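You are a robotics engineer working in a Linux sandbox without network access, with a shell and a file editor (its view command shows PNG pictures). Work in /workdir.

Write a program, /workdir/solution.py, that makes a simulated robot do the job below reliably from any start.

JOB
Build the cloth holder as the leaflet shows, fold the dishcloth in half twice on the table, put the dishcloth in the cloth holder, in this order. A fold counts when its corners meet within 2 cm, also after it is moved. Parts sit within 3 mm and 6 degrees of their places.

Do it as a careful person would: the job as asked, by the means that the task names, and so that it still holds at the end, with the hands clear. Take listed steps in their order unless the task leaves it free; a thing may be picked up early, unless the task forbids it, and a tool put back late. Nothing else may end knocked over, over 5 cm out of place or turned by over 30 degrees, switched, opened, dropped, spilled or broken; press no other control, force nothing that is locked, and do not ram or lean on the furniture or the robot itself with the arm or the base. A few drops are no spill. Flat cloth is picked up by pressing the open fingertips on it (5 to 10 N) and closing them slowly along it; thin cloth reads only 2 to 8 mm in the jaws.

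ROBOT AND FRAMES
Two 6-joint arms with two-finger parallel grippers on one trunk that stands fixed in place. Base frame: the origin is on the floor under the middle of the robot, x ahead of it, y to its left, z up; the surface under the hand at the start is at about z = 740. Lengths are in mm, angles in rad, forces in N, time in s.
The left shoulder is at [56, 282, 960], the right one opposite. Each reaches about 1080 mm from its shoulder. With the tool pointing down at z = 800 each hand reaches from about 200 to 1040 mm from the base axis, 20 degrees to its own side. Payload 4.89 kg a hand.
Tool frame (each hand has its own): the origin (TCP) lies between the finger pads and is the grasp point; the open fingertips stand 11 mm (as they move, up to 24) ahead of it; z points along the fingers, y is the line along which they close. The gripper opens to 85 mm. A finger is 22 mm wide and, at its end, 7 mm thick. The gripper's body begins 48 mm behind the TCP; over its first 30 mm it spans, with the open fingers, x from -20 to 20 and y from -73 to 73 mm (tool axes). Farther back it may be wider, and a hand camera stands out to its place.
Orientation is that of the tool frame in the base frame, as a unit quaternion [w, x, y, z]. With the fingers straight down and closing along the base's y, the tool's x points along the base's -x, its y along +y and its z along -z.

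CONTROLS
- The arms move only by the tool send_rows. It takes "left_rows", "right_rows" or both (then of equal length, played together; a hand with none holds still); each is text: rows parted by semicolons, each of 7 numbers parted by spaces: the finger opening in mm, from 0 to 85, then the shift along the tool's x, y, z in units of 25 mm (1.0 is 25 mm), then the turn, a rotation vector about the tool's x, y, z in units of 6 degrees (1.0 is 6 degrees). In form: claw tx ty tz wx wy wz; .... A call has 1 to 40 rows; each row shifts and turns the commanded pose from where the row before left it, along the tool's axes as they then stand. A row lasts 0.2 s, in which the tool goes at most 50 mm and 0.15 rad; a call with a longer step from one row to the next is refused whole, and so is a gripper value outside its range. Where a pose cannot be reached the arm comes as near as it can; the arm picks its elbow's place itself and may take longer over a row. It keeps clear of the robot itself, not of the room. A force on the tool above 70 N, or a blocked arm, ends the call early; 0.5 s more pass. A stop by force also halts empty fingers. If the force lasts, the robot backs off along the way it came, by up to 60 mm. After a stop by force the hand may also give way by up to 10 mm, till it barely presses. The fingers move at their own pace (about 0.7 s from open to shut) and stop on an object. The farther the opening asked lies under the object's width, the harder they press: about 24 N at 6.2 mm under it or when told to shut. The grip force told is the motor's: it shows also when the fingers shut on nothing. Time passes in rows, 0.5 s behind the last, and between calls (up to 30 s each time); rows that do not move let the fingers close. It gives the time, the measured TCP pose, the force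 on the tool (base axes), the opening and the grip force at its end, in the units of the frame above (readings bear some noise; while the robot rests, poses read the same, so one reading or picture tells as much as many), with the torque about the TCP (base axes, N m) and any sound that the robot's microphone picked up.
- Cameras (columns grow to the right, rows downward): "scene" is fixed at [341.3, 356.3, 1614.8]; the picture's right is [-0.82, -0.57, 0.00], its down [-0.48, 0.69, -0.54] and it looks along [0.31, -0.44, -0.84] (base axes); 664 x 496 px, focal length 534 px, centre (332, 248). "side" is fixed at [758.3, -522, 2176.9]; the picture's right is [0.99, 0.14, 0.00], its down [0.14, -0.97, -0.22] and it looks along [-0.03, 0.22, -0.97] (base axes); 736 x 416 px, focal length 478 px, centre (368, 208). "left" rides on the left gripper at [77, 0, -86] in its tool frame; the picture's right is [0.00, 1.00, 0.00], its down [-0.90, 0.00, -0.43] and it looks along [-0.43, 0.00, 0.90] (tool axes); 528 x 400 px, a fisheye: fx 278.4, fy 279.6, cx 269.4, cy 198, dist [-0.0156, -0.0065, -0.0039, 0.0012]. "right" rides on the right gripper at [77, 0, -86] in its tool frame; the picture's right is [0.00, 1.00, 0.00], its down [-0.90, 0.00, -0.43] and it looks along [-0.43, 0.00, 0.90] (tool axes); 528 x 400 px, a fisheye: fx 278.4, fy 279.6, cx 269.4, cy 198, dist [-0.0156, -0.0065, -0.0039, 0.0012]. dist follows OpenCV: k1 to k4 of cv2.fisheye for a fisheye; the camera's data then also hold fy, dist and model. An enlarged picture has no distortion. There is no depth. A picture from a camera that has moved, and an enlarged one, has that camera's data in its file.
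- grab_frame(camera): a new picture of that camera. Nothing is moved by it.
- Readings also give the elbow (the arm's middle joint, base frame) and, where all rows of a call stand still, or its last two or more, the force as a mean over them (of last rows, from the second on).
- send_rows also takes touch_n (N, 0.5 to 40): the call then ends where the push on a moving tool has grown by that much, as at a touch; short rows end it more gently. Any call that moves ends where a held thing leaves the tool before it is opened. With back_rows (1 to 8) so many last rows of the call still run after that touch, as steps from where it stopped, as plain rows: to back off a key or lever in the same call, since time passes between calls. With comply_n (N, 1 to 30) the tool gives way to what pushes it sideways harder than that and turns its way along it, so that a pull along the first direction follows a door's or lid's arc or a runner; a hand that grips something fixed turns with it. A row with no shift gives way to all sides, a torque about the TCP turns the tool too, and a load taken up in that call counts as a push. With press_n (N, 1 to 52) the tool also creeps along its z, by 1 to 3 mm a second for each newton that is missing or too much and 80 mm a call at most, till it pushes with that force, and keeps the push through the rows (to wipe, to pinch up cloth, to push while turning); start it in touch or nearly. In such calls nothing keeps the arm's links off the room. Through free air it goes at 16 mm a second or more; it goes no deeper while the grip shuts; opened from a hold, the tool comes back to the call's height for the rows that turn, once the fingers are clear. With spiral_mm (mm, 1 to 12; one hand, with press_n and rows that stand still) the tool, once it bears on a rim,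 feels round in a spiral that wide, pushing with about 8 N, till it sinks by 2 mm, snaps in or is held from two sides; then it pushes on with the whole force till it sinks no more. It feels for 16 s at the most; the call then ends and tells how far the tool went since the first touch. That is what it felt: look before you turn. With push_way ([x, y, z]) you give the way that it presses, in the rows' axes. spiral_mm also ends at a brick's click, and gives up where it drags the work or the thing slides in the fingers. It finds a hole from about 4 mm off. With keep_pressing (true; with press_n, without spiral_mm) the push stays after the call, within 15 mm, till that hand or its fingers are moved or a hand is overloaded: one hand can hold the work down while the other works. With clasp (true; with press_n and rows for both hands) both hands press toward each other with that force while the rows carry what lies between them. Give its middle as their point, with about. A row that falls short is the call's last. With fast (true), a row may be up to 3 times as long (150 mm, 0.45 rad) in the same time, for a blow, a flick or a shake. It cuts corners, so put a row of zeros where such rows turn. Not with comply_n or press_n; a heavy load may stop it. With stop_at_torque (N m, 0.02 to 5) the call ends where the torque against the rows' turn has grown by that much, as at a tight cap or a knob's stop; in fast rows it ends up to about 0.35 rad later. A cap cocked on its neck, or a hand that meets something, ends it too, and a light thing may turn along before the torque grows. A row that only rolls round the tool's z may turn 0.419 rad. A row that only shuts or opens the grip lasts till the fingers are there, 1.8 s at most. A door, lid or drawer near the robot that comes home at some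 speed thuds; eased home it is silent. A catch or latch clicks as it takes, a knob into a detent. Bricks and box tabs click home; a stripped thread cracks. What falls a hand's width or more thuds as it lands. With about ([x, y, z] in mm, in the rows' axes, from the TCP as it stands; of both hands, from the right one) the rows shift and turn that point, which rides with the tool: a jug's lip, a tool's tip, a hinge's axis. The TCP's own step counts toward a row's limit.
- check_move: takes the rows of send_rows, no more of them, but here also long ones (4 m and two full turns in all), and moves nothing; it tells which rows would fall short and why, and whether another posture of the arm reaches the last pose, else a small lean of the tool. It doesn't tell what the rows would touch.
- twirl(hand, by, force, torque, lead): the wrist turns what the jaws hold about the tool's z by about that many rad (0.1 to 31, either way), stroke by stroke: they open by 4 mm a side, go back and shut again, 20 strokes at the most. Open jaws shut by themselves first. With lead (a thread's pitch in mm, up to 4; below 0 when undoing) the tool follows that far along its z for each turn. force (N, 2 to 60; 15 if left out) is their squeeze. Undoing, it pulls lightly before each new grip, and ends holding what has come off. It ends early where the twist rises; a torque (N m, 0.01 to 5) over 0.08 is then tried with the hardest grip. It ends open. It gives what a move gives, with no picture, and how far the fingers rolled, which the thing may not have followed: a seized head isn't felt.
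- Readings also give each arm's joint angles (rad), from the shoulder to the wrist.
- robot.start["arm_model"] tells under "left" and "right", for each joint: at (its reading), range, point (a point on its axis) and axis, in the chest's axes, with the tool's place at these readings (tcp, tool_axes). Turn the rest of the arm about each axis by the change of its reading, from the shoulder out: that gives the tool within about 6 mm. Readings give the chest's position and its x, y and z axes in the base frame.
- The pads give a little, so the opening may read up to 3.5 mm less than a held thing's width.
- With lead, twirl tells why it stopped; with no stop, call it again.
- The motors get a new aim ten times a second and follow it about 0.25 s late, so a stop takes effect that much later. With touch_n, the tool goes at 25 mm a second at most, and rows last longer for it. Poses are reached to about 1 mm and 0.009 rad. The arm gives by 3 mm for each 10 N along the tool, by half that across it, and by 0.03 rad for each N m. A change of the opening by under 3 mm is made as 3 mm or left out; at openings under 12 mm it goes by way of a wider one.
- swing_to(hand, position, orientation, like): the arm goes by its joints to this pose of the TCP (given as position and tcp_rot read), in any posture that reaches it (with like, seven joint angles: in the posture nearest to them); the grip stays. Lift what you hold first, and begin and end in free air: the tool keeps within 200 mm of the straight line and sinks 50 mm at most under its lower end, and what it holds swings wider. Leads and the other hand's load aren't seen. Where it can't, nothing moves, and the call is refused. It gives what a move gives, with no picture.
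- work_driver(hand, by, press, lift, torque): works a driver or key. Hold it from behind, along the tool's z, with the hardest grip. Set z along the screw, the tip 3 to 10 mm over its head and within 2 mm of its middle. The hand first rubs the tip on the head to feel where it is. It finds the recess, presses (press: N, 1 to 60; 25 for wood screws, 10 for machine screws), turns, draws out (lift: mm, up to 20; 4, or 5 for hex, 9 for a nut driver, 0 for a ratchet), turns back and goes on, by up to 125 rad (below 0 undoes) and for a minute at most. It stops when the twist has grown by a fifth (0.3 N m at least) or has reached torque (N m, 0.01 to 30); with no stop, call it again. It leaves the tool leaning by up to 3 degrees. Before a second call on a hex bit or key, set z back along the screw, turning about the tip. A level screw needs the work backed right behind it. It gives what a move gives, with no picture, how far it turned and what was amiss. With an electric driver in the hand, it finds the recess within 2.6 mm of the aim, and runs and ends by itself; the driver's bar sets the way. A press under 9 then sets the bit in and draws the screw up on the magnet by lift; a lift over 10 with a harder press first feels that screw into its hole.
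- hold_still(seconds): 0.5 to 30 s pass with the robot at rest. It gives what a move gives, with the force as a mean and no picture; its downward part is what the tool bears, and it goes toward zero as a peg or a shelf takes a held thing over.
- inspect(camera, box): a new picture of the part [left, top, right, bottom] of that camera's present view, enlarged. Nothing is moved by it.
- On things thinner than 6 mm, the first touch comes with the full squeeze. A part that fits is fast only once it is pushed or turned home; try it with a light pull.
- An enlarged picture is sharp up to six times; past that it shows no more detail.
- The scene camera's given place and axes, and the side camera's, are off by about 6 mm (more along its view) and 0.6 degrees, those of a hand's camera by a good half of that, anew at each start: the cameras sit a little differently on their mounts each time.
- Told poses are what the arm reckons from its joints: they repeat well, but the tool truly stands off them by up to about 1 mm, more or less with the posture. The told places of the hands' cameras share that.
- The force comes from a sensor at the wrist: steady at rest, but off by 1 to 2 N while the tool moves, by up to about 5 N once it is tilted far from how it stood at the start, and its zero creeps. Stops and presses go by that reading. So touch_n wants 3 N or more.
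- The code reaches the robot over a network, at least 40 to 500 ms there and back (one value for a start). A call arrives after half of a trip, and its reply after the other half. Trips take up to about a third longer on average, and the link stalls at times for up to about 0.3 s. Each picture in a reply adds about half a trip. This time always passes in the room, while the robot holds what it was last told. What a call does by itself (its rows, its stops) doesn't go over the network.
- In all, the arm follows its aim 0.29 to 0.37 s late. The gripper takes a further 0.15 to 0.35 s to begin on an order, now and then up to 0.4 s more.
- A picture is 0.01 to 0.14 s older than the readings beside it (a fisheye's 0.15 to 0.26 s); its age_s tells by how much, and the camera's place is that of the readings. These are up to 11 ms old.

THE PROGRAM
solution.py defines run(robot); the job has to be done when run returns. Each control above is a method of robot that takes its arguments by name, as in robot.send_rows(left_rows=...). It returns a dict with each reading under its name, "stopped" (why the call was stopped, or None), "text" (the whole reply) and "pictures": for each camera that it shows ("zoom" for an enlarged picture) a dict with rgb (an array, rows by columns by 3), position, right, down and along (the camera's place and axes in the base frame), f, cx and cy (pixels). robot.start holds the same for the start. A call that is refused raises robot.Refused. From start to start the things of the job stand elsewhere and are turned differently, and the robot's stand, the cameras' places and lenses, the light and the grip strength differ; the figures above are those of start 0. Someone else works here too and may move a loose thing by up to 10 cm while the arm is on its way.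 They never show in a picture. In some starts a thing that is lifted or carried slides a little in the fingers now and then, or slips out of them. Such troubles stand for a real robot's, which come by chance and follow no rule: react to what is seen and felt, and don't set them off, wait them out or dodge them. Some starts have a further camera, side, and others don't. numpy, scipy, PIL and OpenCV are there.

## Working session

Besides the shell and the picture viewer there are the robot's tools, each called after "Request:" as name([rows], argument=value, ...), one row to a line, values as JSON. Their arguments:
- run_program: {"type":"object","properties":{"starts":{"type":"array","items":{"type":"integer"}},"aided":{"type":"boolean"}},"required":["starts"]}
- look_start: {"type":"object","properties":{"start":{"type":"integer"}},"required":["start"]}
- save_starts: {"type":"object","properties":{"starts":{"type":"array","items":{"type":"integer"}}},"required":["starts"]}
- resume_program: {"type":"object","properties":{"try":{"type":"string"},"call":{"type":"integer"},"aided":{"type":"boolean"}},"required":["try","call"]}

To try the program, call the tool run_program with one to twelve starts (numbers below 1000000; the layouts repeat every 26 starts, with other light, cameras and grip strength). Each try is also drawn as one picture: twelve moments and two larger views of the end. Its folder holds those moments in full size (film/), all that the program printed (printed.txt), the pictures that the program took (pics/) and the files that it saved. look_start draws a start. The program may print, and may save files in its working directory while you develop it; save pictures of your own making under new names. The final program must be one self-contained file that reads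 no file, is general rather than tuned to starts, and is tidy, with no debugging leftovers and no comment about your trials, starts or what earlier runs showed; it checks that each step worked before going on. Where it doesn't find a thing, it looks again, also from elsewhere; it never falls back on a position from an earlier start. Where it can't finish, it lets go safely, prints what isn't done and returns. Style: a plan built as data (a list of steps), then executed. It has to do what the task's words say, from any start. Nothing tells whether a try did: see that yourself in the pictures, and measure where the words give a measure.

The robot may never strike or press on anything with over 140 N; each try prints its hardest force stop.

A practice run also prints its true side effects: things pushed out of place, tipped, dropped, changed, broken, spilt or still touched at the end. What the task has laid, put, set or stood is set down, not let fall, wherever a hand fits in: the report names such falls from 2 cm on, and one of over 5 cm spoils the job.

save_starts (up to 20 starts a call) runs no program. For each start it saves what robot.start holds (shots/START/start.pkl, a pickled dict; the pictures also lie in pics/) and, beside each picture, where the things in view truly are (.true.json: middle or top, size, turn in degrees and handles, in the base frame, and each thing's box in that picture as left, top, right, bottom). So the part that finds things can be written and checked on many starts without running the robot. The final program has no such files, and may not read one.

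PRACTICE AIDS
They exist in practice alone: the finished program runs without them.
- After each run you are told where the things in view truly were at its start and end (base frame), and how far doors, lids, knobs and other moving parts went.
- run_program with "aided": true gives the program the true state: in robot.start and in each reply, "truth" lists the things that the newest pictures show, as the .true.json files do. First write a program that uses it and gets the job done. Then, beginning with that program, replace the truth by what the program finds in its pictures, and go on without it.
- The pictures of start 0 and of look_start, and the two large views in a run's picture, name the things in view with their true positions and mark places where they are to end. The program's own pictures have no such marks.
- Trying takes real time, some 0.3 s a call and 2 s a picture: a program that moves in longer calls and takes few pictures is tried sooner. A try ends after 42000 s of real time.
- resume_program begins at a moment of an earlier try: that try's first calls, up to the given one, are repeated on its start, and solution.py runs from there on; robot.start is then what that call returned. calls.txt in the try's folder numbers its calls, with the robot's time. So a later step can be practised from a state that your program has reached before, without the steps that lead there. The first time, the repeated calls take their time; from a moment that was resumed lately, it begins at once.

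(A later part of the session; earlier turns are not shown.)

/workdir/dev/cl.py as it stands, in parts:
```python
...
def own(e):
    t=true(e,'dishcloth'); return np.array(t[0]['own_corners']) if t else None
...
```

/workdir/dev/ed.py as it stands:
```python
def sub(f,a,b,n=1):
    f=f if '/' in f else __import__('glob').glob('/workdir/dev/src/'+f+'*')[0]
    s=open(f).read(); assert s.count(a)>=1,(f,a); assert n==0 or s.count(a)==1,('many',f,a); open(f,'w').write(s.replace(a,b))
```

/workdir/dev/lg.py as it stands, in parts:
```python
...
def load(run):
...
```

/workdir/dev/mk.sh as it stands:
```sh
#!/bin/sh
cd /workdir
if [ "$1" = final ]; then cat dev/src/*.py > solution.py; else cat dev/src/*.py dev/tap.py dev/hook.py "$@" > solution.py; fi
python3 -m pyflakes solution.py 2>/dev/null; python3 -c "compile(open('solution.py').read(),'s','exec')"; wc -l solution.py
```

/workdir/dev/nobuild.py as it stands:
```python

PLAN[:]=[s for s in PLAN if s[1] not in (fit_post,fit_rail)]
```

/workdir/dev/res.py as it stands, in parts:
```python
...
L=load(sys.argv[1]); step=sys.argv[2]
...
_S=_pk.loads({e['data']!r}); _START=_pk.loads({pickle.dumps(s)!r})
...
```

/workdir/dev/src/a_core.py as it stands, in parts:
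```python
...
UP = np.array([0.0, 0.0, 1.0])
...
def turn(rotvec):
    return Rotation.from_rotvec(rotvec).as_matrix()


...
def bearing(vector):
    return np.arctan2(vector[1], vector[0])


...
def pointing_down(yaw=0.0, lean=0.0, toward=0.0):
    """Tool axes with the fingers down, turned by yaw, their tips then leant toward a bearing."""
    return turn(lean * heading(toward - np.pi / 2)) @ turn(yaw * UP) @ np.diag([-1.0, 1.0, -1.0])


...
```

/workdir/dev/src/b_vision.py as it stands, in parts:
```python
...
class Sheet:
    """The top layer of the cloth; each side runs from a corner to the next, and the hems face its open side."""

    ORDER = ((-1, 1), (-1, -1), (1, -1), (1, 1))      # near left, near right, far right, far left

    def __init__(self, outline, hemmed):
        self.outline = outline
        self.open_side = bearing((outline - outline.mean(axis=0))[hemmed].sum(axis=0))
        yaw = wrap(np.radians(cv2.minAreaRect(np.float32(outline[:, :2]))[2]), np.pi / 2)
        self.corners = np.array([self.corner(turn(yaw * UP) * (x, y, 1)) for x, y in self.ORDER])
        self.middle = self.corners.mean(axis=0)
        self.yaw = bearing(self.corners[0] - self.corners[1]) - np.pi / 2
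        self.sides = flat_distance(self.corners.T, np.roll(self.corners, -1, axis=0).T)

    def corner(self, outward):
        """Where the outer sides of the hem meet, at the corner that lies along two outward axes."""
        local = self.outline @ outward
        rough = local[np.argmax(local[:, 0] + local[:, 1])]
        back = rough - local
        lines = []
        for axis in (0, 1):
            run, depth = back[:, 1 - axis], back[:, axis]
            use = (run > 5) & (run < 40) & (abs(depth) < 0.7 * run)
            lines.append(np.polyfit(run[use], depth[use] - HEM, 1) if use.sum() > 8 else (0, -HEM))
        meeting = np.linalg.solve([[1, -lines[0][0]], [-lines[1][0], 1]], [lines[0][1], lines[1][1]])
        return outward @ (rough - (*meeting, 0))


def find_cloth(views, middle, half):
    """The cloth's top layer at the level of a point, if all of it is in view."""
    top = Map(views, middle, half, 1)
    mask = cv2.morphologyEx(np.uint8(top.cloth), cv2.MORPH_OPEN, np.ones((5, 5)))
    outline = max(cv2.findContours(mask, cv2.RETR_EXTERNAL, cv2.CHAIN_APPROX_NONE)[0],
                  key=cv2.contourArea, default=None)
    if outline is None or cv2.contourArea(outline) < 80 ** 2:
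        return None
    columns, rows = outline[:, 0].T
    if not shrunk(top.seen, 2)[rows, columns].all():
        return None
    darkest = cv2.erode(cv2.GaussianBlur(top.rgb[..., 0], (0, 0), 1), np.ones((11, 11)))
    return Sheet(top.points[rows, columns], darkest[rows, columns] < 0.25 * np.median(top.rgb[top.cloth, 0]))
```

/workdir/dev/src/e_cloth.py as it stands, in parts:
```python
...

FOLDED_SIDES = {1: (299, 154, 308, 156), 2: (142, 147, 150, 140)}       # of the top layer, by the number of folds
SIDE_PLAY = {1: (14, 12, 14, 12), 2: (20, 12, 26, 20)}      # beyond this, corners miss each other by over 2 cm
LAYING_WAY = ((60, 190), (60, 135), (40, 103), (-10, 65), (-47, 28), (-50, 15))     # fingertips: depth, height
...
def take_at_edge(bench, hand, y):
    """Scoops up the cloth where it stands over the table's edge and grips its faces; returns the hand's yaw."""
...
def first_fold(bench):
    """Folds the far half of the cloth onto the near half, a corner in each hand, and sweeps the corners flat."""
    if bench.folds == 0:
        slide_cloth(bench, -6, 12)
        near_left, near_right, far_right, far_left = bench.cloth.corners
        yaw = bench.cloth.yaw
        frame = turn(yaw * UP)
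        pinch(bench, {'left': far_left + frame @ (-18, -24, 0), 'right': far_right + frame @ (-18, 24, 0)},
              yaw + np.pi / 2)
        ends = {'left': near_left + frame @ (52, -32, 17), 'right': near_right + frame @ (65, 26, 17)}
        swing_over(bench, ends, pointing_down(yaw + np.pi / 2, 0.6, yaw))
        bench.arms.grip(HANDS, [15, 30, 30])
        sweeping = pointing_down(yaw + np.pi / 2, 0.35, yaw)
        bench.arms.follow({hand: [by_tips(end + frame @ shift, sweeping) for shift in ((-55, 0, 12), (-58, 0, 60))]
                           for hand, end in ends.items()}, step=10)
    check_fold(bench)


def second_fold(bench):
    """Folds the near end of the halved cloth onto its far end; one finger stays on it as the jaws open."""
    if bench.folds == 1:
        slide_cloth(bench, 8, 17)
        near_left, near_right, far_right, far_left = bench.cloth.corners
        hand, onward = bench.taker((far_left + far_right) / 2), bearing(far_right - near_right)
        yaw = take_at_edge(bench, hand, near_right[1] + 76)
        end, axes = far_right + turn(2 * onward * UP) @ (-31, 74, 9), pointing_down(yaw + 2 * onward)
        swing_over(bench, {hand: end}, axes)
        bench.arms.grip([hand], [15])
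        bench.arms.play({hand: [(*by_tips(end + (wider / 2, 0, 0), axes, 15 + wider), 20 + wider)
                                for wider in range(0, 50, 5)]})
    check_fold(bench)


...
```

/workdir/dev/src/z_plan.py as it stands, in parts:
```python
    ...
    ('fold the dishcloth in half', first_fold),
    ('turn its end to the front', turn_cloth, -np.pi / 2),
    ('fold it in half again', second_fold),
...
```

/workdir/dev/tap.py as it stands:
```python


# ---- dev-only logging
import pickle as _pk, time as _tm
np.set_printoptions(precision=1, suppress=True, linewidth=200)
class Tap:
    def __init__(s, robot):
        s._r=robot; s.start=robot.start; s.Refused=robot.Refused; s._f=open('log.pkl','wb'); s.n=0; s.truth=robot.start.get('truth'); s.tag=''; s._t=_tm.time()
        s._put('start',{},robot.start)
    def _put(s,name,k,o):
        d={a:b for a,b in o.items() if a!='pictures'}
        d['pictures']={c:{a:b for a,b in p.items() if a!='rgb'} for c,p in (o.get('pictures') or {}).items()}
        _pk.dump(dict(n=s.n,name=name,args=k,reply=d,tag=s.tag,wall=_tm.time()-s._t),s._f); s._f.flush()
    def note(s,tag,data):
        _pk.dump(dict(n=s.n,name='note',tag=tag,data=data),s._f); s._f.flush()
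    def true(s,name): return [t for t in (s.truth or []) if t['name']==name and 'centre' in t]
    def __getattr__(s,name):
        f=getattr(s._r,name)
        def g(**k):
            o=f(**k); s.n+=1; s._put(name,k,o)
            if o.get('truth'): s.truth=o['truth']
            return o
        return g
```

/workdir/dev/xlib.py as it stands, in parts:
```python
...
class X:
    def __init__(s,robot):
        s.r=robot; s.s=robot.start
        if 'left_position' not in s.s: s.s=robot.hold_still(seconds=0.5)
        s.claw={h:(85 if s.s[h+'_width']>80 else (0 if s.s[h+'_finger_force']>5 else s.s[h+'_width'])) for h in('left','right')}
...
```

```bash
cd /workdir && cat dev/src/d_build.py; cat dev/fs.py dev/f9.py dev/f8.py dev/cl.py dev/res.py dev/lg.py
```

```text
# ---------------------------------------------------------------- the posts

POST_GRIP = 44.0            # height of the TCP over the foot of a post that it holds


def holds_part(arms, hand):
    return arms.claw[hand] == 0 and abs(arms.width(hand) - BAR) < 2.5


def check_post(bench, hand, foot):
    """Hovers over a place and returns the post that stands there, if one does."""
    bench.arms.travel(hand, foot + (12, 0, 125), pointing_down(), foot[2] + 125, claw=40)
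    view = bench.arms.snap(hand, foot + 40 * UP, 45)
    posts = find_standing_posts([view], foot, 12)
    if not posts:
        return None
    level = FLOOR if base_gap(bench, foot) < 0 else BOARD if posts[0].position[2] > TABLE + 4 else TABLE
    post = post_part(at_height(posts[0].position, level))
    fit([post], [view], (2.5, 1.5, 1.2))
    return post if post.support > 0.45 else None


def carrying_height(bench, start, end):
    """How high the TCP has to be to carry a post between two places; low unless another post is in the way."""
    way = np.linspace(start, end, 100)
    others = [post.position for post in bench.posts] + [bench.socket(corner) for corner in bench.filled]
    return TABLE + 95 if all(flat_distance(way.T, other).min() > 38 for other in others) else TRAVEL


def sight_socket(bench, hand, corner, height):
    """Carries a post to just behind a socket and corrects the base's pose from there."""
    arms = bench.arms
    for _ in range(2):
        arms.travel(hand, at_height(bench.socket(corner) + (12, 0, 0), TABLE + 95), pointing_down(), height, step=35)
        base = Part(base_edges, bench.base.position, bench.base.axes, (3, 3, 0, 0, 0, 0.002))
        fit([base], [arms.snap(hand, bench.socket(corner) - (10, 0, 0), 70)], (4, 2, 1.2))
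        if base.support > 0.4:
            bench.base = base
            return
        locate_base(bench)
        height = TRAVEL
    raise Trouble('the socket was not seen')


def seat_post(bench, hand, seat, axes):
    """Sets a held post down with the TCP at the seat, feeling round for the socket if it meets the rim."""
    arms = bench.arms
    arms.move(hand, seat + (SOCKET_DEPTH + 8) * UP, axes, step=15)
    arms.lower(hand, seat - 4 * UP, axes)
    for feeling in ({}, {'spiral_mm': 4}, {'spiral_mm': 8}):
        if arms.position(hand)[2] > seat[2] + 9:
            arms.grip([hand], [0] * 5, press_n=10, push_way=list(-axes[2]), **feeling)
    if arms.position(hand)[2] > seat[2] + 9 or not holds_part(arms, hand):
        raise Trouble('the post did not go into its socket')
    arms.grip([hand], [40])


def lay_post_on_cloth(bench, hand, middle, yaw, spot):
    """Takes a fallen post by its sides or, where the fingers find no room there, by its ends."""
    arms = bench.arms
    for along, aside in ((0, 0), (16, 0), (-16, 0), (0, 8), (0, -8)):
        twist, wide, narrow = (np.pi / 2, POST_LENGTH + 10, POST_LENGTH - 7) if aside else (0, BAR + 10, 0)
        over = at_height(middle + turn(yaw * UP) @ (along, aside, 0), TABLE + 65)
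        hand_yaw = wrap(yaw + twist, np.pi)
        arms.travel(hand, over, pointing_down(hand_yaw), claw=wide)
        arms.lower(hand, at_height(over, TABLE + 5))
        arms.move(hand, arms.position(hand) + 2 * UP)
        arms.grip([hand], [wide - 6, narrow])
        if arms.width(hand) > narrow + 4:
            break
        arms.grip([hand], [wide])
    else:
        raise Trouble('the fallen post was not gripped')
    arms.grip([hand], [0])
    crosswise = pointing_down(np.copysign(np.pi / 2 - twist, hand_yaw))
    arms.travel(hand, at_height(spot, TABLE + 50), crosswise, carrying_height(bench, middle, spot) - 35, step=35)
    arms.lower(hand, at_height(spot, TABLE + 10))
    arms.grip([hand], [wide + 5])


def stand_up(bench, spot):
    """Takes the post that lies on the cloth with slanting fingers and sets it upright in the relay socket."""
    arms = bench.arms
    seen = find_post_on_cloth(arms.look('right', spot, 70, 200), spot)
    if seen is None:
        raise Trouble('the post does not lie on the dishcloth')
    foot, yaw = seen
    slanting, upright = pointing_down(yaw, -np.pi / 4, yaw), pointing_down(np.pi / 2, np.pi / 4, np.pi / 2)
    grasp, _ = by_tips(foot + 26.5 * heading(yaw), slanting, BAR)
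    arms.travel('right', grasp + 20 * UP, slanting, claw=26)
    arms.lower('right', grasp - 12 * UP)
    arms.move('right', arms.position('right') + 2 * UP)
    arms.grip(['right'], [18, 0])
    if not holds_part(arms, 'right'):
        raise Trouble('the lying post was not gripped')
    seat = bench.socket(RELAY) + upright @ slanting.T @ (arms.position('right') - foot)
    arms.follow({'right': arms.way_over('right', at_height(spot, TABLE + 90), upright, TABLE + 70)})
    arms.move('right', at_height(seat, TABLE + 100), step=35)
    seat_post(bench, 'right', seat, upright)
    arms.move('right', arms.position('right') - 45 * upright[:, 2], step=15)
    return post_part(bench.socket(RELAY))


def spare_post(bench):
    """A loose standing post; one that has fallen over is stood up first."""
    sockets = [bench.socket(corner) for corner in bench.filled]

    def fallen(view, place, half):
        return [(middle, yaw) for middle, yaw in find_lying_posts([view], place, half)
                if middle[0] > bench.edge and not view.in_line(middle, [socket + 34 * UP for socket in sockets])]

    def finder(view, place):
        standing = [post for post in find_standing_posts([view], place, 170)
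                    if all(flat_distance(post.position, socket) > 15 for socket in sockets)]
        if standing:
            return standing
        for guess, _ in fallen(view, place, 210):
            hand, spot = bench.taker(guess), bench.cloth.middle - (70, 30, 0)
            for middle, yaw in fallen(bench.arms.look(hand, guess, 85, 220), guess, 70):
                lay_post_on_cloth(bench, hand, middle, yaw, spot)
                return [stand_up(bench, spot)]
        return None

    if not bench.posts:
        places = [bench.base.position, bench.board, *bench.lost] if bench.lost else [bench.board]
        bench.posts = bench.search(finder, places, 380, 'loose post')
    return min(bench.posts, key=lambda post: flat_distance(post.position, bench.socket(RELAY)))


def move_post(bench, hand, post, corner):
    arms, expected = bench.arms, post.position
    post = check_post(bench, hand, expected)
    if post is None:
        bench.lost.insert(0, expected)
        raise Trouble('the post is no longer where it was seen')
    grasp = post.at(0, 0, POST_GRIP)
    arms.move(hand, grasp + 52 * UP, pointing_down())
    if arms.lower(hand, grasp, step=5):
        raise Trouble('something is in the way at the post')
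    arms.grip([hand], [20, 0])
    if not holds_part(arms, hand):
        raise Trouble('the post was not gripped')
    hold = (arms.position(hand) - post.position) * (1, 0, 1)
    sight_socket(bench, hand, corner, carrying_height(bench, post.position, bench.socket(corner)))
    seat_post(bench, hand, bench.socket(corner) + hold, pointing_down())


def fit_post(bench, corner):
    """Brings a post into a socket, by way of the relay socket if no hand reaches both."""
    slide_base(bench, bench.home, 30)
    post = spare_post(bench)
    bench.posts.remove(post)
    hand = bench.taker(post.position)
    if not bench.reaches(hand, bench.socket(corner)):
        move_post(bench, hand, post, RELAY)
        hand, post = 'left', post_part(bench.socket(RELAY))
    if flat_distance(post.position, bench.socket(corner)) > 6:
        move_post(bench, hand, post, corner)
    post = check_post(bench, hand, bench.socket(corner))
    if post is None or flat_distance(post.position, bench.socket(corner)) > 6:
        bench.lost.insert(0, bench.socket(corner))
        raise Trouble('no post stands in the socket')
    bench.filled.add(corner)


# ---------------------------------------------------------------- the rails

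RAIL_GRIP = 13.0            # height of the TCP over the top of a rail that it holds
RAIL_OFFSET = 20.0          # from a rail's middle to the grip that puts one eye under the camera


def aligned(rail, yaw):
    """The rail, told from the end that makes its x point most nearly along a bearing."""
    return rail_part(rail.position, rail.axes * (1 if np.cos(rail.yaw - yaw) > 0 else (-1, -1, 1)))


def settled(rail, views):
    """A rail fitted to the views; with more than one view, either end may also rest on the holder."""
    eye, guesses = views[0].eye, []
    for heights in ((20, 20), (20, 75), (75, 20), (75, 75))[:1 if len(views) == 1 else 4]:
        ends = [eye + (rail.at(x) - eye) * (eye[2] - TABLE - height) / (eye[2] - rail.position[2])
                for x, height in zip((-SOCKET, SOCKET), heights)]
        pitch = -np.arcsin(unit(ends[1] - ends[0])[2])
        guesses.append(rail_part(np.mean(ends, axis=0), turn(bearing(ends[1] - ends[0]) * UP) @ turn((0, pitch, 0))))
    return best_fit(guesses, views)


def loose_rails(bench, views, place):
    mounted = [rail_seat(bench, side).position for side in bench.railed]
    rails = [settled(rail, views) for rail in find_rails(views[:1], at_height(place, TABLE + 20), 260)
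             if not views[0].in_line(rail.position, mounted)]
    return [rail for rail in rails if rail.support > 0.3]


def spare_rail(bench):
    if not bench.rails:
        bench.rails = bench.search(lambda view, place: loose_rails(bench, [view], place),
                                   [bench.board, *bench.lost], 500, 'loose rail')
    return max(bench.rails, key=lambda rail: rail.position[1])


def rail_seat(bench, side):
    """The pose of the rail on a side of the holder: left (0, 1), right (0, -1) or back (1, 0)."""
    top = bench.base.at(SOCKET * side[0], SOCKET * side[1], POST_THICK + BAR * (1 + side[0]))
    return rail_part(top, turn((bench.base.yaw - side[0] * np.pi / 2) * UP))


def free_grip(view, rail):
    """Where along a rail the fingers find room on both sides."""
    top = Map([view], rail.position, 130, 1)
    along, across, _ = np.moveaxis((top.points - rail.position) @ rail.axes, -1, 0)
    blocked = (top.rail | top.cloth * (top.cloth[abs(across) < 30].mean() < 0.5)) & (abs(abs(across) - 20) < 7)
    return min(np.arange(-70, 71, 10), key=lambda x: blocked[abs(along - x) < 17].sum() + abs(x + RAIL_OFFSET))


def pick_rail(bench, hand, rail, yaw):
    """Grips a rail with the hand turned as nearly to a yaw as it lies; returns its pose in the tool's frame."""
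    arms = bench.arms
    bench.rails.remove(rail)
    expected, rail = rail.position, aligned(rail, yaw)
    views = [arms.look(hand, expected, 140, 320, rail.yaw)]
    if base_gap(bench, expected) < 110:
        views.append(arms.look(hand, expected, 140, 320, rail.yaw - np.copysign(np.pi / 2, rail.yaw), 0.3))
    rail = min(loose_rails(bench, views, expected), key=lambda rail: flat_distance(rail.position, expected),
               default=None)
    if rail is None or flat_distance(rail.position, expected) > 25:
        bench.lost.insert(0, expected)
        raise Trouble('the rail is no longer where it was seen')
    rail = aligned(rail, yaw)
    along, axes = free_grip(views[0], rail), pointing_down(rail.yaw)
    arms.travel(hand, rail.at(along) + 50 * UP, axes, claw=32)
    rail.play = np.array([3, 3, 1, 0, 0.003, 0.02])
    fit([rail], [arms.snap(hand, rail.at(along - 50), 70)], (3, 2))
    if rail.support < 0.3:
        raise Trouble('the rail was moved')
    grasp = at_height(rail.at(along), max(rail.at(along)[2], TABLE + BAR) + RAIL_GRIP)
    if arms.lower(hand, grasp, pointing_down(rail.yaw), step=5):
        if arms.position(hand)[2] > grasp[2] + 7:
            raise Trouble('something is in the way at the rail')
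        arms.move(hand, arms.position(hand) + 2 * UP, claw=17)
        arms.lower(hand, grasp)
    arms.grip([hand], [17, 0])
    if not holds_part(arms, hand):
        raise Trouble('the rail was not gripped')
    position, axes = arms.pose(hand)
    return rail_part((rail.position - position) @ axes, axes.T @ rail.axes)


def sight_held_rail(arms, hand, held):
    """Measures anew how a rail lies in the hand."""
    position, axes = arms.pose(hand)
    pitch = np.arcsin(held.axes[2, 0])
    rail = Part(rail_edges, position + axes @ (held.position * (1, 0, 1)),
                axes @ pointing_down() @ turn((0, pitch, 0)), (20, 1, 3, 0, 0.03, 0.005))
    fit([rail], [arms.snap(hand, position + axes @ (62, 0, RAIL_GRIP), 55)], (7, 3, 1.5, 1))
    return rail_part((rail.position - position) @ axes, axes.T @ rail.axes) if rail.support > 0.5 else None


def lay_rail_on_cloth(bench, hand, held):
    """Puts a held rail down where both hands reach it."""
    arms = bench.arms
    yaw = np.pi / 2 * np.round(bearing(-arms.pose(hand)[1][:, 0]) / (np.pi / 2))
    middle = bench.cloth.middle + ((-20, 70, 0) if abs(np.sin(yaw)) < 0.5 else (-70, 20, 0))
    axes = pointing_down(yaw)
    spot = at_height(middle - axes @ held.position, CLOTH_TOP + BAR + RAIL_GRIP)
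    height = TRAVEL if base_gap(bench, arms.position(hand)) < 60 else TABLE + 75
    arms.travel(hand, spot + 22 * UP, axes, height, step=35)
    arms.lower(hand, spot - 3 * UP)
    arms.grip([hand], [32])
    bench.rails.append(rail_part(at_height(middle, CLOTH_TOP + BAR), turn(yaw * UP)))


def seat_rail(bench, side, held):
    """Lowers the rail in the left hand over its two posts; tells whether it went home."""
    arms = bench.arms
    for missed in (False, True):
        if missed:
            locate_base(bench)
        seat, height = rail_seat(bench, side), TABLE + 125
        arms.travel('left', at_height(seat.at(-RAIL_OFFSET), height), pointing_down(seat.yaw), height, step=35)
        held = sight_held_rail(arms, 'left', held)
        if held is None:
            return False
        axes = seat.axes @ held.axes.T
        home = seat.position - axes @ held.position
        over = home + (FLOOR + POST_LENGTH + BAR + 6 - seat.position[2]) * UP
        arms.move('left', over, axes, step=10)
        touched = arms.lower('left', home - 4 * UP, axes)
        if arms.position('left')[2] > home[2] + 2:
            arms.grip(['left'], [0] * 3, press_n=12, spiral_mm=3)
        if touched and arms.position('left')[2] < home[2] + 2.5 and holds_part(arms, 'left'):
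            return True
        arms.move('left', at_height(arms.position('left'), over[2]), step=5)
    return False


def rail_sits(bench, side):
    view = locate_base(bench)
    seat = rail_seat(bench, side)
    rail = Part(rail_edges, seat.position, seat.axes, (20, 20, 8, 0, 0, 0.2))
    fit([rail], [view])
    return rail.support > 0.42 and all(np.linalg.norm(rail.at(x) - seat.at(x)) < 8 for x in (-SOCKET, SOCKET))


def fit_rail(bench, side):
    """Brings a rail onto a side of the holder, by way of the cloth if the left hand cannot take it well."""
    for _ in range(4):
        if rail_sits(bench, side):
            bench.railed.add(side)
            return
        rail = spare_rail(bench)
        hand = bench.taker(rail.position)
        held = pick_rail(bench, hand, rail, -0.6 if hand == 'left' else 0.2)
        if hand == 'left' and abs(held.position[0] + RAIL_OFFSET) < 12 and seat_rail(bench, side, held):
            bench.arms.grip([hand], [32])
        else:
            lay_rail_on_cloth(bench, hand, held)
    raise Trouble('the rail does not go onto its posts')
from lg import *
from cl import own
import glob
A=[]
for run in sorted(sum((glob.glob('/workdir/runs/'+a+'_*') for a in sys.argv[1:]),[])):
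    try: L=load(run)
    except Exception: continue
    R=[e for e in L if e['name']!='note']
    def first(tag):
        for e in R:
            if e['tag'].startswith(tag) and own(e) is not None: return own(e)
    a,b,c=first('turn its end'),first('lay it'),first('take the')
    if a is None or b is None or c is None: continue
    row=np.hstack([(a[3]-a[0])[:2],(a[2]-a[1])[:2],(b[[0,2,3]]-b[1])[:,:2].ravel(),(c[[0,2,3]]-c[1])[:,:2].ravel()])
    d=lambda C:max(np.hypot(*(p-q)[:2]) for p in C for q in C)
    A.append(row); print(run[-13:].ljust(13),'f1 L(%3d,%3d) R(%3d,%3d) | f2 C0(%3d,%3d) C2(%3d,%3d) C3(%3d,%3d) | end (%3d,%3d) (%3d,%3d) (%3d,%3d)'%tuple(row),'max %.0f %.0f'%(d(b),d(c)))
print(np.mean(A,0)); print(np.std(A,0))
from lg import *
from cl import own
import glob
X=[]
for run in sorted(sum((glob.glob('/workdir/runs/'+a+'_*') for a in sys.argv[1:]),[])):
    try: L=load(run)
    except Exception: continue
    R=[e for e in L if e['name']!='note' and e['tag'].startswith('fold it')]
    for h in ('left','right'):
        i=[k for k,e in enumerate(R) if h+'_rows' in e['args'] and e['reply'][h+'_width']<8]
        if len(i)>1: break
    else: continue
    i=i[0]; b=own(R[i-2]); P=[pose(e,h) for e in R[i:i+2]]; T=[p+24*A[:,2] for p,A in P]; c=own(R[i+4]); m=own(R[i+1])
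    s=[e['data']['corners'] for e in L if e['name']=='note' and e['tag']=='cloth' and e['n']<R[i]['n']][-1]
    yaw=np.degrees(np.arctan(P[1][1][1,1]/P[1][1][0,1]))
    row=[*(T[0]-b[0])[:2],*(b[3]-b[0])[:2],*(b[1]-b[0])[:2],*(s[1]-b[3])[:2],*(s[2]-b[2])[:2],*(s[0]-s[1])[:2],*(s[3]-s[2])[:2],yaw,*(T[1]-b[1])[:2],*(m[0]-T[1])[:2],*(c[0]-T[1])[:2],*(c[3]-T[1])[:2],*(c[1]-b[1])[:2],*(c[0]-c[1])[:2]]
    print(run[-11:],h[0],'T-C0(%3.0f,%3.0f) C3-C0(%3.0f,%3.0f) C1-C0(%3.0f,%3.0f) err(%2.0f,%2.0f)(%2.0f,%2.0f) near(%3.0f,%3.0f) far(%3.0f,%3.0f) yaw%4.1f E-C1(%3.0f,%3.0f) held(%3.0f,%3.0f) C0-E(%3.0f,%3.0f) C3-E(%3.0f,%3.0f) dC1(%2.0f,%2.0f) res(%3.0f,%3.0f)'%tuple(row))
from v import *
for run in sorted(sum((glob.glob('/workdir/runs/'+a+'_*') for a in sys.argv[1:]),[])):
    L=load(run); out=[]
    S=pickle.loads([e for e in L if e['name']=='note' and e['tag']=='state'][-1]['data'])
    for e,n in zip(L,L[1:]):
        if e['name']=='inspect' and n['name']=='note' and n['tag']=='cloth' and n['data']['middle'][2]>750 and e['args']['camera']=='right':
            s=find_cloth([View(pic(e),S['mount']['right'],S['white']['right'])],n['data']['middle'],280)
            if s: out.append(round(np.degrees(s.open_side-s.yaw)%360))
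    print(run[-11:],out)
from lg import *
def own(e):
    t=true(e,'dishcloth'); return np.array(t[0]['own_corners']) if t else None
def fmt(C): return ' '.join('(%d,%d,%d)'%tuple(c-(0,0,740)) for c in np.round(C))
if __name__=='__main__':
  for run in sys.argv[1:]:
    L=load(run); print('==',run); last=None; C=None
    for e in L:
        if e['name']=='note':
            if e['tag']=='cloth' and e['data']['corners'] is not None and on: print('     seen',fmt(e['data']['corners']))
            continue
        on=e['tag'].startswith(('fold','lay','end','turn')); r=e['reply']; C=own(e)
        if not on: last=C; continue
        hs=[h for h in('left','right') if h+'_rows' in e['args']]
        if C is not None and (last is None or np.abs(C-last).max()>1.5) or (r.get('stopped') and 'as much' not in r['stopped']):
            print(e['n'],' '.join('%s(%d,%d,%d)w%.1f'%(h[0],*(np.array(r[h+'_position'])-(0,0,740)),r[h+'_width']) for h in hs),'|',fmt(C) if C is not None else '',r.get('stopped') if 'as much' not in (r.get('stopped') or 'as much') else '')
            last=C
import sys,subprocess; sys.path.insert(0,'/workdir/dev')
from lg import *
L=load(sys.argv[1]); step=sys.argv[2]
for i,e in enumerate(L):
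    if e['name']=='note' and e['tag']=='state' and next(x for x in L[i:] if x['name']!='note')['tag'].startswith(step): break
else: raise SystemExit('no step')
s=L[0]['reply']; s={k:v for k,v in s.items() if k not in('truth','text')}
open('/workdir/dev/shim.py','w').write(f'''
_S=_pk.loads({e['data']!r}); _START=_pk.loads({pickle.dumps(s)!r})
PLAN[:]=PLAN[[p[0].startswith({step!r}) for p in PLAN].index(True):]
_Bench=Bench
def Bench(robot):
    for p in _START['pictures'].values(): p['rgb']=np.zeros((400,528,3))
    robot.start=_START; b=_Bench(robot); a=b.arms; a.reading=robot.hold_still(seconds=0.5)
    b.edge,b.board,b.filled,b.railed=_S['edge'],_S['board'],_S['filled'],_S['railed']
    b.base=base_part(*_S['base']); b.cloth=Sheet(_S['cloth'],slice(0,1)); b.cloth.open_side=_S.get('open',0); a.mount,a.white,a.claw=_S['mount'],_S['white'],_S['claw']
    b.home=base_goal(b)
    vars(b).update(_S['extra'])
    if _S.get('home'): b.home=base_part(*_S['home'])
    return b
''')
subprocess.run(['/workdir/dev/mk.sh','dev/shim.py',*sys.argv[3:]])
print('resume',os.path.basename(e['run']),'call',e['n'])
import pickle,glob,cv2,numpy as np,sys,os
from scipy.spatial.transform import Rotation
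np.set_printoptions(precision=1, suppress=True, linewidth=220)
def load(run):
    if not os.path.isdir(run): run=sorted(glob.glob(f'/workdir/runs/*{run}'))[-1]
    out=[]
    with open(run+'/log.pkl','rb') as f:
        while True:
            try: e=pickle.load(f)
            except EOFError: break
            e['run']=run; out.append(e)
    F=sorted((f for f in glob.glob(run+'/pics/*.png') if not os.path.basename(f).startswith('000_')),key=lambda f:int(os.path.basename(f).split('_')[0]))
    P=[e for e in out if e['name'] in('inspect','grab_frame')]
    for e,f in zip(P[::-1],F[::-1]): e['file']=f
    return out
def pic(e,cam=None):
    P=e['reply']['pictures']; cam=cam or next(iter(P))
    return dict(P[cam],rgb=cv2.imread(e.get('file') or f"{e['run']}/pics/000_{cam}.png")[...,::-1].copy())
def pics(L,tag=None,cam=None): return [e for e in L if e['name'] in('inspect','grab_frame') and (tag is None or e['tag']==tag) and (cam is None or e['args']['camera']==cam)]
def true(e,name): return [t for t in e['reply'].get('truth') or [] if t['name']==name and 'centre' in t]
def pose(e,h):
    r=e['reply']; w,x,y,z=r[h+'_tcp_rot']; return np.array(r[h+'_position']),Rotation.from_quat([x,y,z,w]).as_matrix()
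def extra(r): return {k:v for k,v in r.items() if not k.startswith(('left_','right_','chest','left joints','right joints','stopped in','stops so far')) and k not in('text','truth','pictures','time_s','arm_model') and v is not None}
def events(L,lo=0,hi=1e9,allc=False):
    last={}
    for e in L:
        if e['name']=='note': continue
        r=e['reply']; ch=[]
        for t in r.get('truth') or []:
            if 'centre' not in t: continue
            k=(t['name'],tuple(t['centre']),t.get('yaw'),t.get('tilt'))
            if k not in last and e['n']>0: ch.append(f"{t['name'].split()[-1]}{[int(v) for v in t['centre']]} y{t.get('yaw')} t{t.get('tilt')}")
            last[k]=1
        if lo<=e['n']<=hi and (ch or allc or r.get('stopped')):
            hs=[h for h in('left','right') if h+'_rows' in e['args']]
            s=' '.join(f"{h[0]}{np.array(r[h+'_position'])} w{r[h+'_width']} F{np.array(r[h+'_wrist_force'])}" for h in hs if h+'_position' in r)
            x=extra(r) if e['name']=='send_rows' else ''
            print(e['n'],e['tag'][:18],e['name'][:4],r.get('time_s'),s,'|',*ch,str(x)[:260] if x else '')
if __name__=='__main__':
    a=sys.argv; events(load(a[1]),int(a[2]) if len(a)>2 else 0,int(a[3]) if len(a)>3 else 1e9,len(a)>4)
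```

```bash
cd /workdir/dev && python3 f9.py 044 045; python3 fs.py 044 045; ls ../runs | tail -20
```

```text
044_start84 l T-C0( 38, 74) C3-C0(  3, -1) C1-C0(294, -1) err( 2,-2)( 0,-1) near( -4,154) far( 17,153) yaw 1.1 E-C1(-33, 76) held(  3,-65) C0-E( 37,-74) C3-E( 45,-72) dC1(-1, 1) res(  5,  1)
045_start55 l T-C0( 30, 73) C3-C0( 10, -3) C1-C0(296,  5) err(-0,-0)( 1,-2) near( -4,156) far( 11,157) yaw 1.6 E-C1(-31, 69) held( 22,-53) C0-E( 28,-69) C3-E( 39,-73) dC1( 1, 1) res( -4, -1)
045_start58 l T-C0( 28, 75) C3-C0(  8,  0) C1-C0(298,  2) err( 1,-1)( 2,-2) near( -4,156) far(  9,153) yaw 2.8 E-C1(-32, 77) held( 26,-61) C0-E( 27,-69) C3-E( 30,-71) dC1( 1, 0) res( -6,  8)
045_start59 l T-C0( 25, 79) C3-C0(  6,  5) C1-C0(299,  8) err( 1,-1)( 0,-3) near( -2,153) far( 11,156) yaw 1.3 E-C1(-35, 72) held( 25,-66) C0-E( 26,-72) C3-E( 40,-70) dC1( 0, 1) res( -9, -1)
045_start70 r T-C0( 28, 72) C3-C0( 10, -3) C1-C0(299, -2) err(-1,-1)(-0,-2) near( -2,157) far( 11,157) yaw 0.9 E-C1(-31, 75) held( 19,-59) C0-E( 28,-70) C3-E( 39,-74) dC1( 0, 1) res( -3,  4)
045_start84 l T-C0( 37, 70) C3-C0( 13, -4) C1-C0(299,-14) err( 2,-3)( 3, 0) near( -1,156) far( 13,155) yaw-1.5 E-C1(-22, 78) held( 26,-51) C0-E( 29,-62) C3-E( 39,-68) dC1( 0, 0) res(  7, 16)
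045_start95 r T-C0( 26, 73) C3-C0(  9, -3) C1-C0(298,  1) err(-1, 0)( 0,-2) near( -3,156) far( 13,158) yaw 0.1 E-C1(-32, 70) held( 10,-63) C0-E( 26,-70) C3-E( 37,-74) dC1( 1, 1) res( -7, -1)
s/045_start55 f1 L( -2,-11) R( -1, -2) | f2 C0( -5,  5) C2( -2, -1) C3( -5, -8) | end (-14,  6) ( -3, -5) ( -4,-11) max 13 20
s/045_start58 f1 L(  1, -9) R(  5, -1) | f2 C0(  3,  9) C2(  2, -1) C3(  5,  4) | end ( -7,  9) ( -3, -3) (  1,  1) max 10 13
s/045_start59 f1 L(  5, -6) R(  1,  3) | f2 C0( -8, 14) C2(  0,  3) C3( -1, -2) | end (-18, 14) ( -3,  0) ( -3, -5) max 17 24
s/045_start70 f1 L( -3,-11) R(  1, -3) | f2 C0(  0,  5) C2(  2, -3) C3(  0, -8) | end ( -9,  4) ( -3, -4) ( -3,-10) max 13 15
s/045_start84 f1 L( -3,-14) R(  3, -5) | f2 C0( 11, -3) C2(  3, -4) C3( 11,-15) | end ( -9,  1) ( -8, -1) ( -3,-13) max 19 15
s/045_start95 f1 L( -3,-10) R( -1,  1) | f2 C0( -5,  9) C2( -3,  1) C3( -5, -4) | end ( -8, 10) (  2,  0) (  2, -6) max 13 19
[ -0.8 -10.2   1.3  -1.2  -0.7   6.5   0.3  -0.8   0.8  -5.5 -10.8   7.3  -3.   -2.2  -1.7  -7.3]
[3.  2.4 2.1 2.6 6.3 5.2 2.2 2.3 5.7 5.9 3.9 4.2 2.9 2.  2.3 4.6]
039_start70
039_start84
039_start93
039_start95
040_start80
041_start59
041_start70
041_start84
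041_start95
042_start84
043_start84
044_start84
045_start55
045_start58
045_start59
045_start70
045_start74
045_start76
045_start84
045_start95
```

```bash
cd /workdir/dev && cp -r src src_sideD && python3 - <<'E'
from ed import sub
sub('b_','''    def __init__(self, outline, hemmed):
        self.outline = outline
        self.open_side = bearing((outline - outline.mean(axis=0))[hemmed].sum(axis=0))
''','''    def __init__(self, outline, open_side):
        self.outline, self.open_side = outline, open_side
''')
sub('b_','''"""The top layer of the cloth; each side runs from a corner to the next, and the hems face its open side."""''','''"""The top layer of the cloth; each side runs from a corner to the next, and dark hems mark the open side."""''')
sub('b_','''    darkest = cv2.erode(cv2.GaussianBlur(top.rgb[..., 0], (0, 0), 1), np.ones((11, 11)))
    return Sheet(top.points[rows, columns], darkest[rows, columns] < 0.25 * np.median(top.rgb[top.cloth, 0]))''','''    points = top.points[rows, columns]
    darkest = cv2.erode(cv2.GaussianBlur(top.rgb[..., 0], (0, 0), 1), np.ones((11, 11)))[rows, columns]
    inward = np.cross(UP, np.roll(points, -1, axis=0) - np.roll(points, 1, axis=0))
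    return Sheet(points, bearing(np.log(darkest + 12) @ inward))''')
sub('e_',"frame @ (52, -32, 17)","frame @ (52, -21, 17)")
sub('e_',"frame @ (65, 26, 17)","frame @ (65, 37, 17)")
sub('e_','''bearing(far_right - near_right)
        yaw = take_at_edge(bench, hand, near_right[1] + 76)
        end, axes = far_right + turn(2 * onward * UP) @ (-31, 74, 9), pointing_down(yaw + 2 * onward)''','''bearing(far_left - near_left)
        yaw = take_at_edge(bench, hand, near_left[1] - 76)
        end, axes = far_left + turn(2 * onward * UP) @ (-31, -74, 9), pointing_down(yaw + 2 * onward)''')
sub('e_',"2: (142, 147, 150, 140)","2: (142, 140, 150, 147)")
sub('e_',"2: (20, 12, 26, 20)","2: (20, 20, 26, 12)")
sub('z_',"turn_cloth, -np.pi / 2)","turn_cloth, np.pi / 2)")
sub('/workdir/dev/res.py',"Sheet(_S['cloth'],slice(0,1))","Sheet(_S['cloth'],0)")
E
python3 - <<'E'
import numpy as np,cv2
# orientation check of the contour: is cross(UP, tangent) inward?
m=np.zeros((100,100),np.uint8); m[20:60,30:80]=1
o=cv2.findContours(m,cv2.RETR_EXTERNAL,cv2.CHAIN_APPROX_NONE)[0][0]; c,r=o[:,0].T
P=np.stack([r,c,0*r],1).astype(float); n=np.cross([0,0,1],np.roll(P,-1,0)-np.roll(P,1,0))
print(np.mean(np.sum(n*(P.mean(0)-P),1)))
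E
cat > fs.py <<'E'
from lg import *
from cl import own
import glob
A=[]
for run in sorted(sum((glob.glob('/workdir/runs/'+a+'_*') for a in sys.argv[1:]),[])):
    try: L=load(run)
    except Exception: continue
    R=[e for e in L if e['name']!='note']
    def first(tag):
        for e in R:
            if e['tag'].startswith(tag) and own(e) is not None: return own(e)
    a,b,c=first('turn its end'),first('lay it'),first('take the')
    if a is None or b is None or c is None: print(run[-13:],'incomplete'); continue
    row=np.hstack([(a[3]-a[0])[:2],(a[2]-a[1])[:2],(b[[3,2,1]]-b[0])[:,:2].ravel(),(c[[3,2,1]]-c[0])[:,:2].ravel()])
    d=lambda C:max(np.hypot(*(p-q)[:2]) for p in C for q in C)
    A.append(row); print(run[-13:].ljust(13),'f1 L(%3d,%3d) R(%3d,%3d) | f2 2nd(%3d,%3d) 3rd(%3d,%3d) top(%3d,%3d) | end (%3d,%3d) (%3d,%3d) (%3d,%3d)'%tuple(row),'max %.0f %.0f'%(d(b),d(c)))
print(np.mean(A,0)); print(np.std(A,0))
E
```

```text
43.43181818181818
```

```bash
cd /workdir && dev/mk.sh dev/nobuild.py
```

```text
1493 solution.py
```

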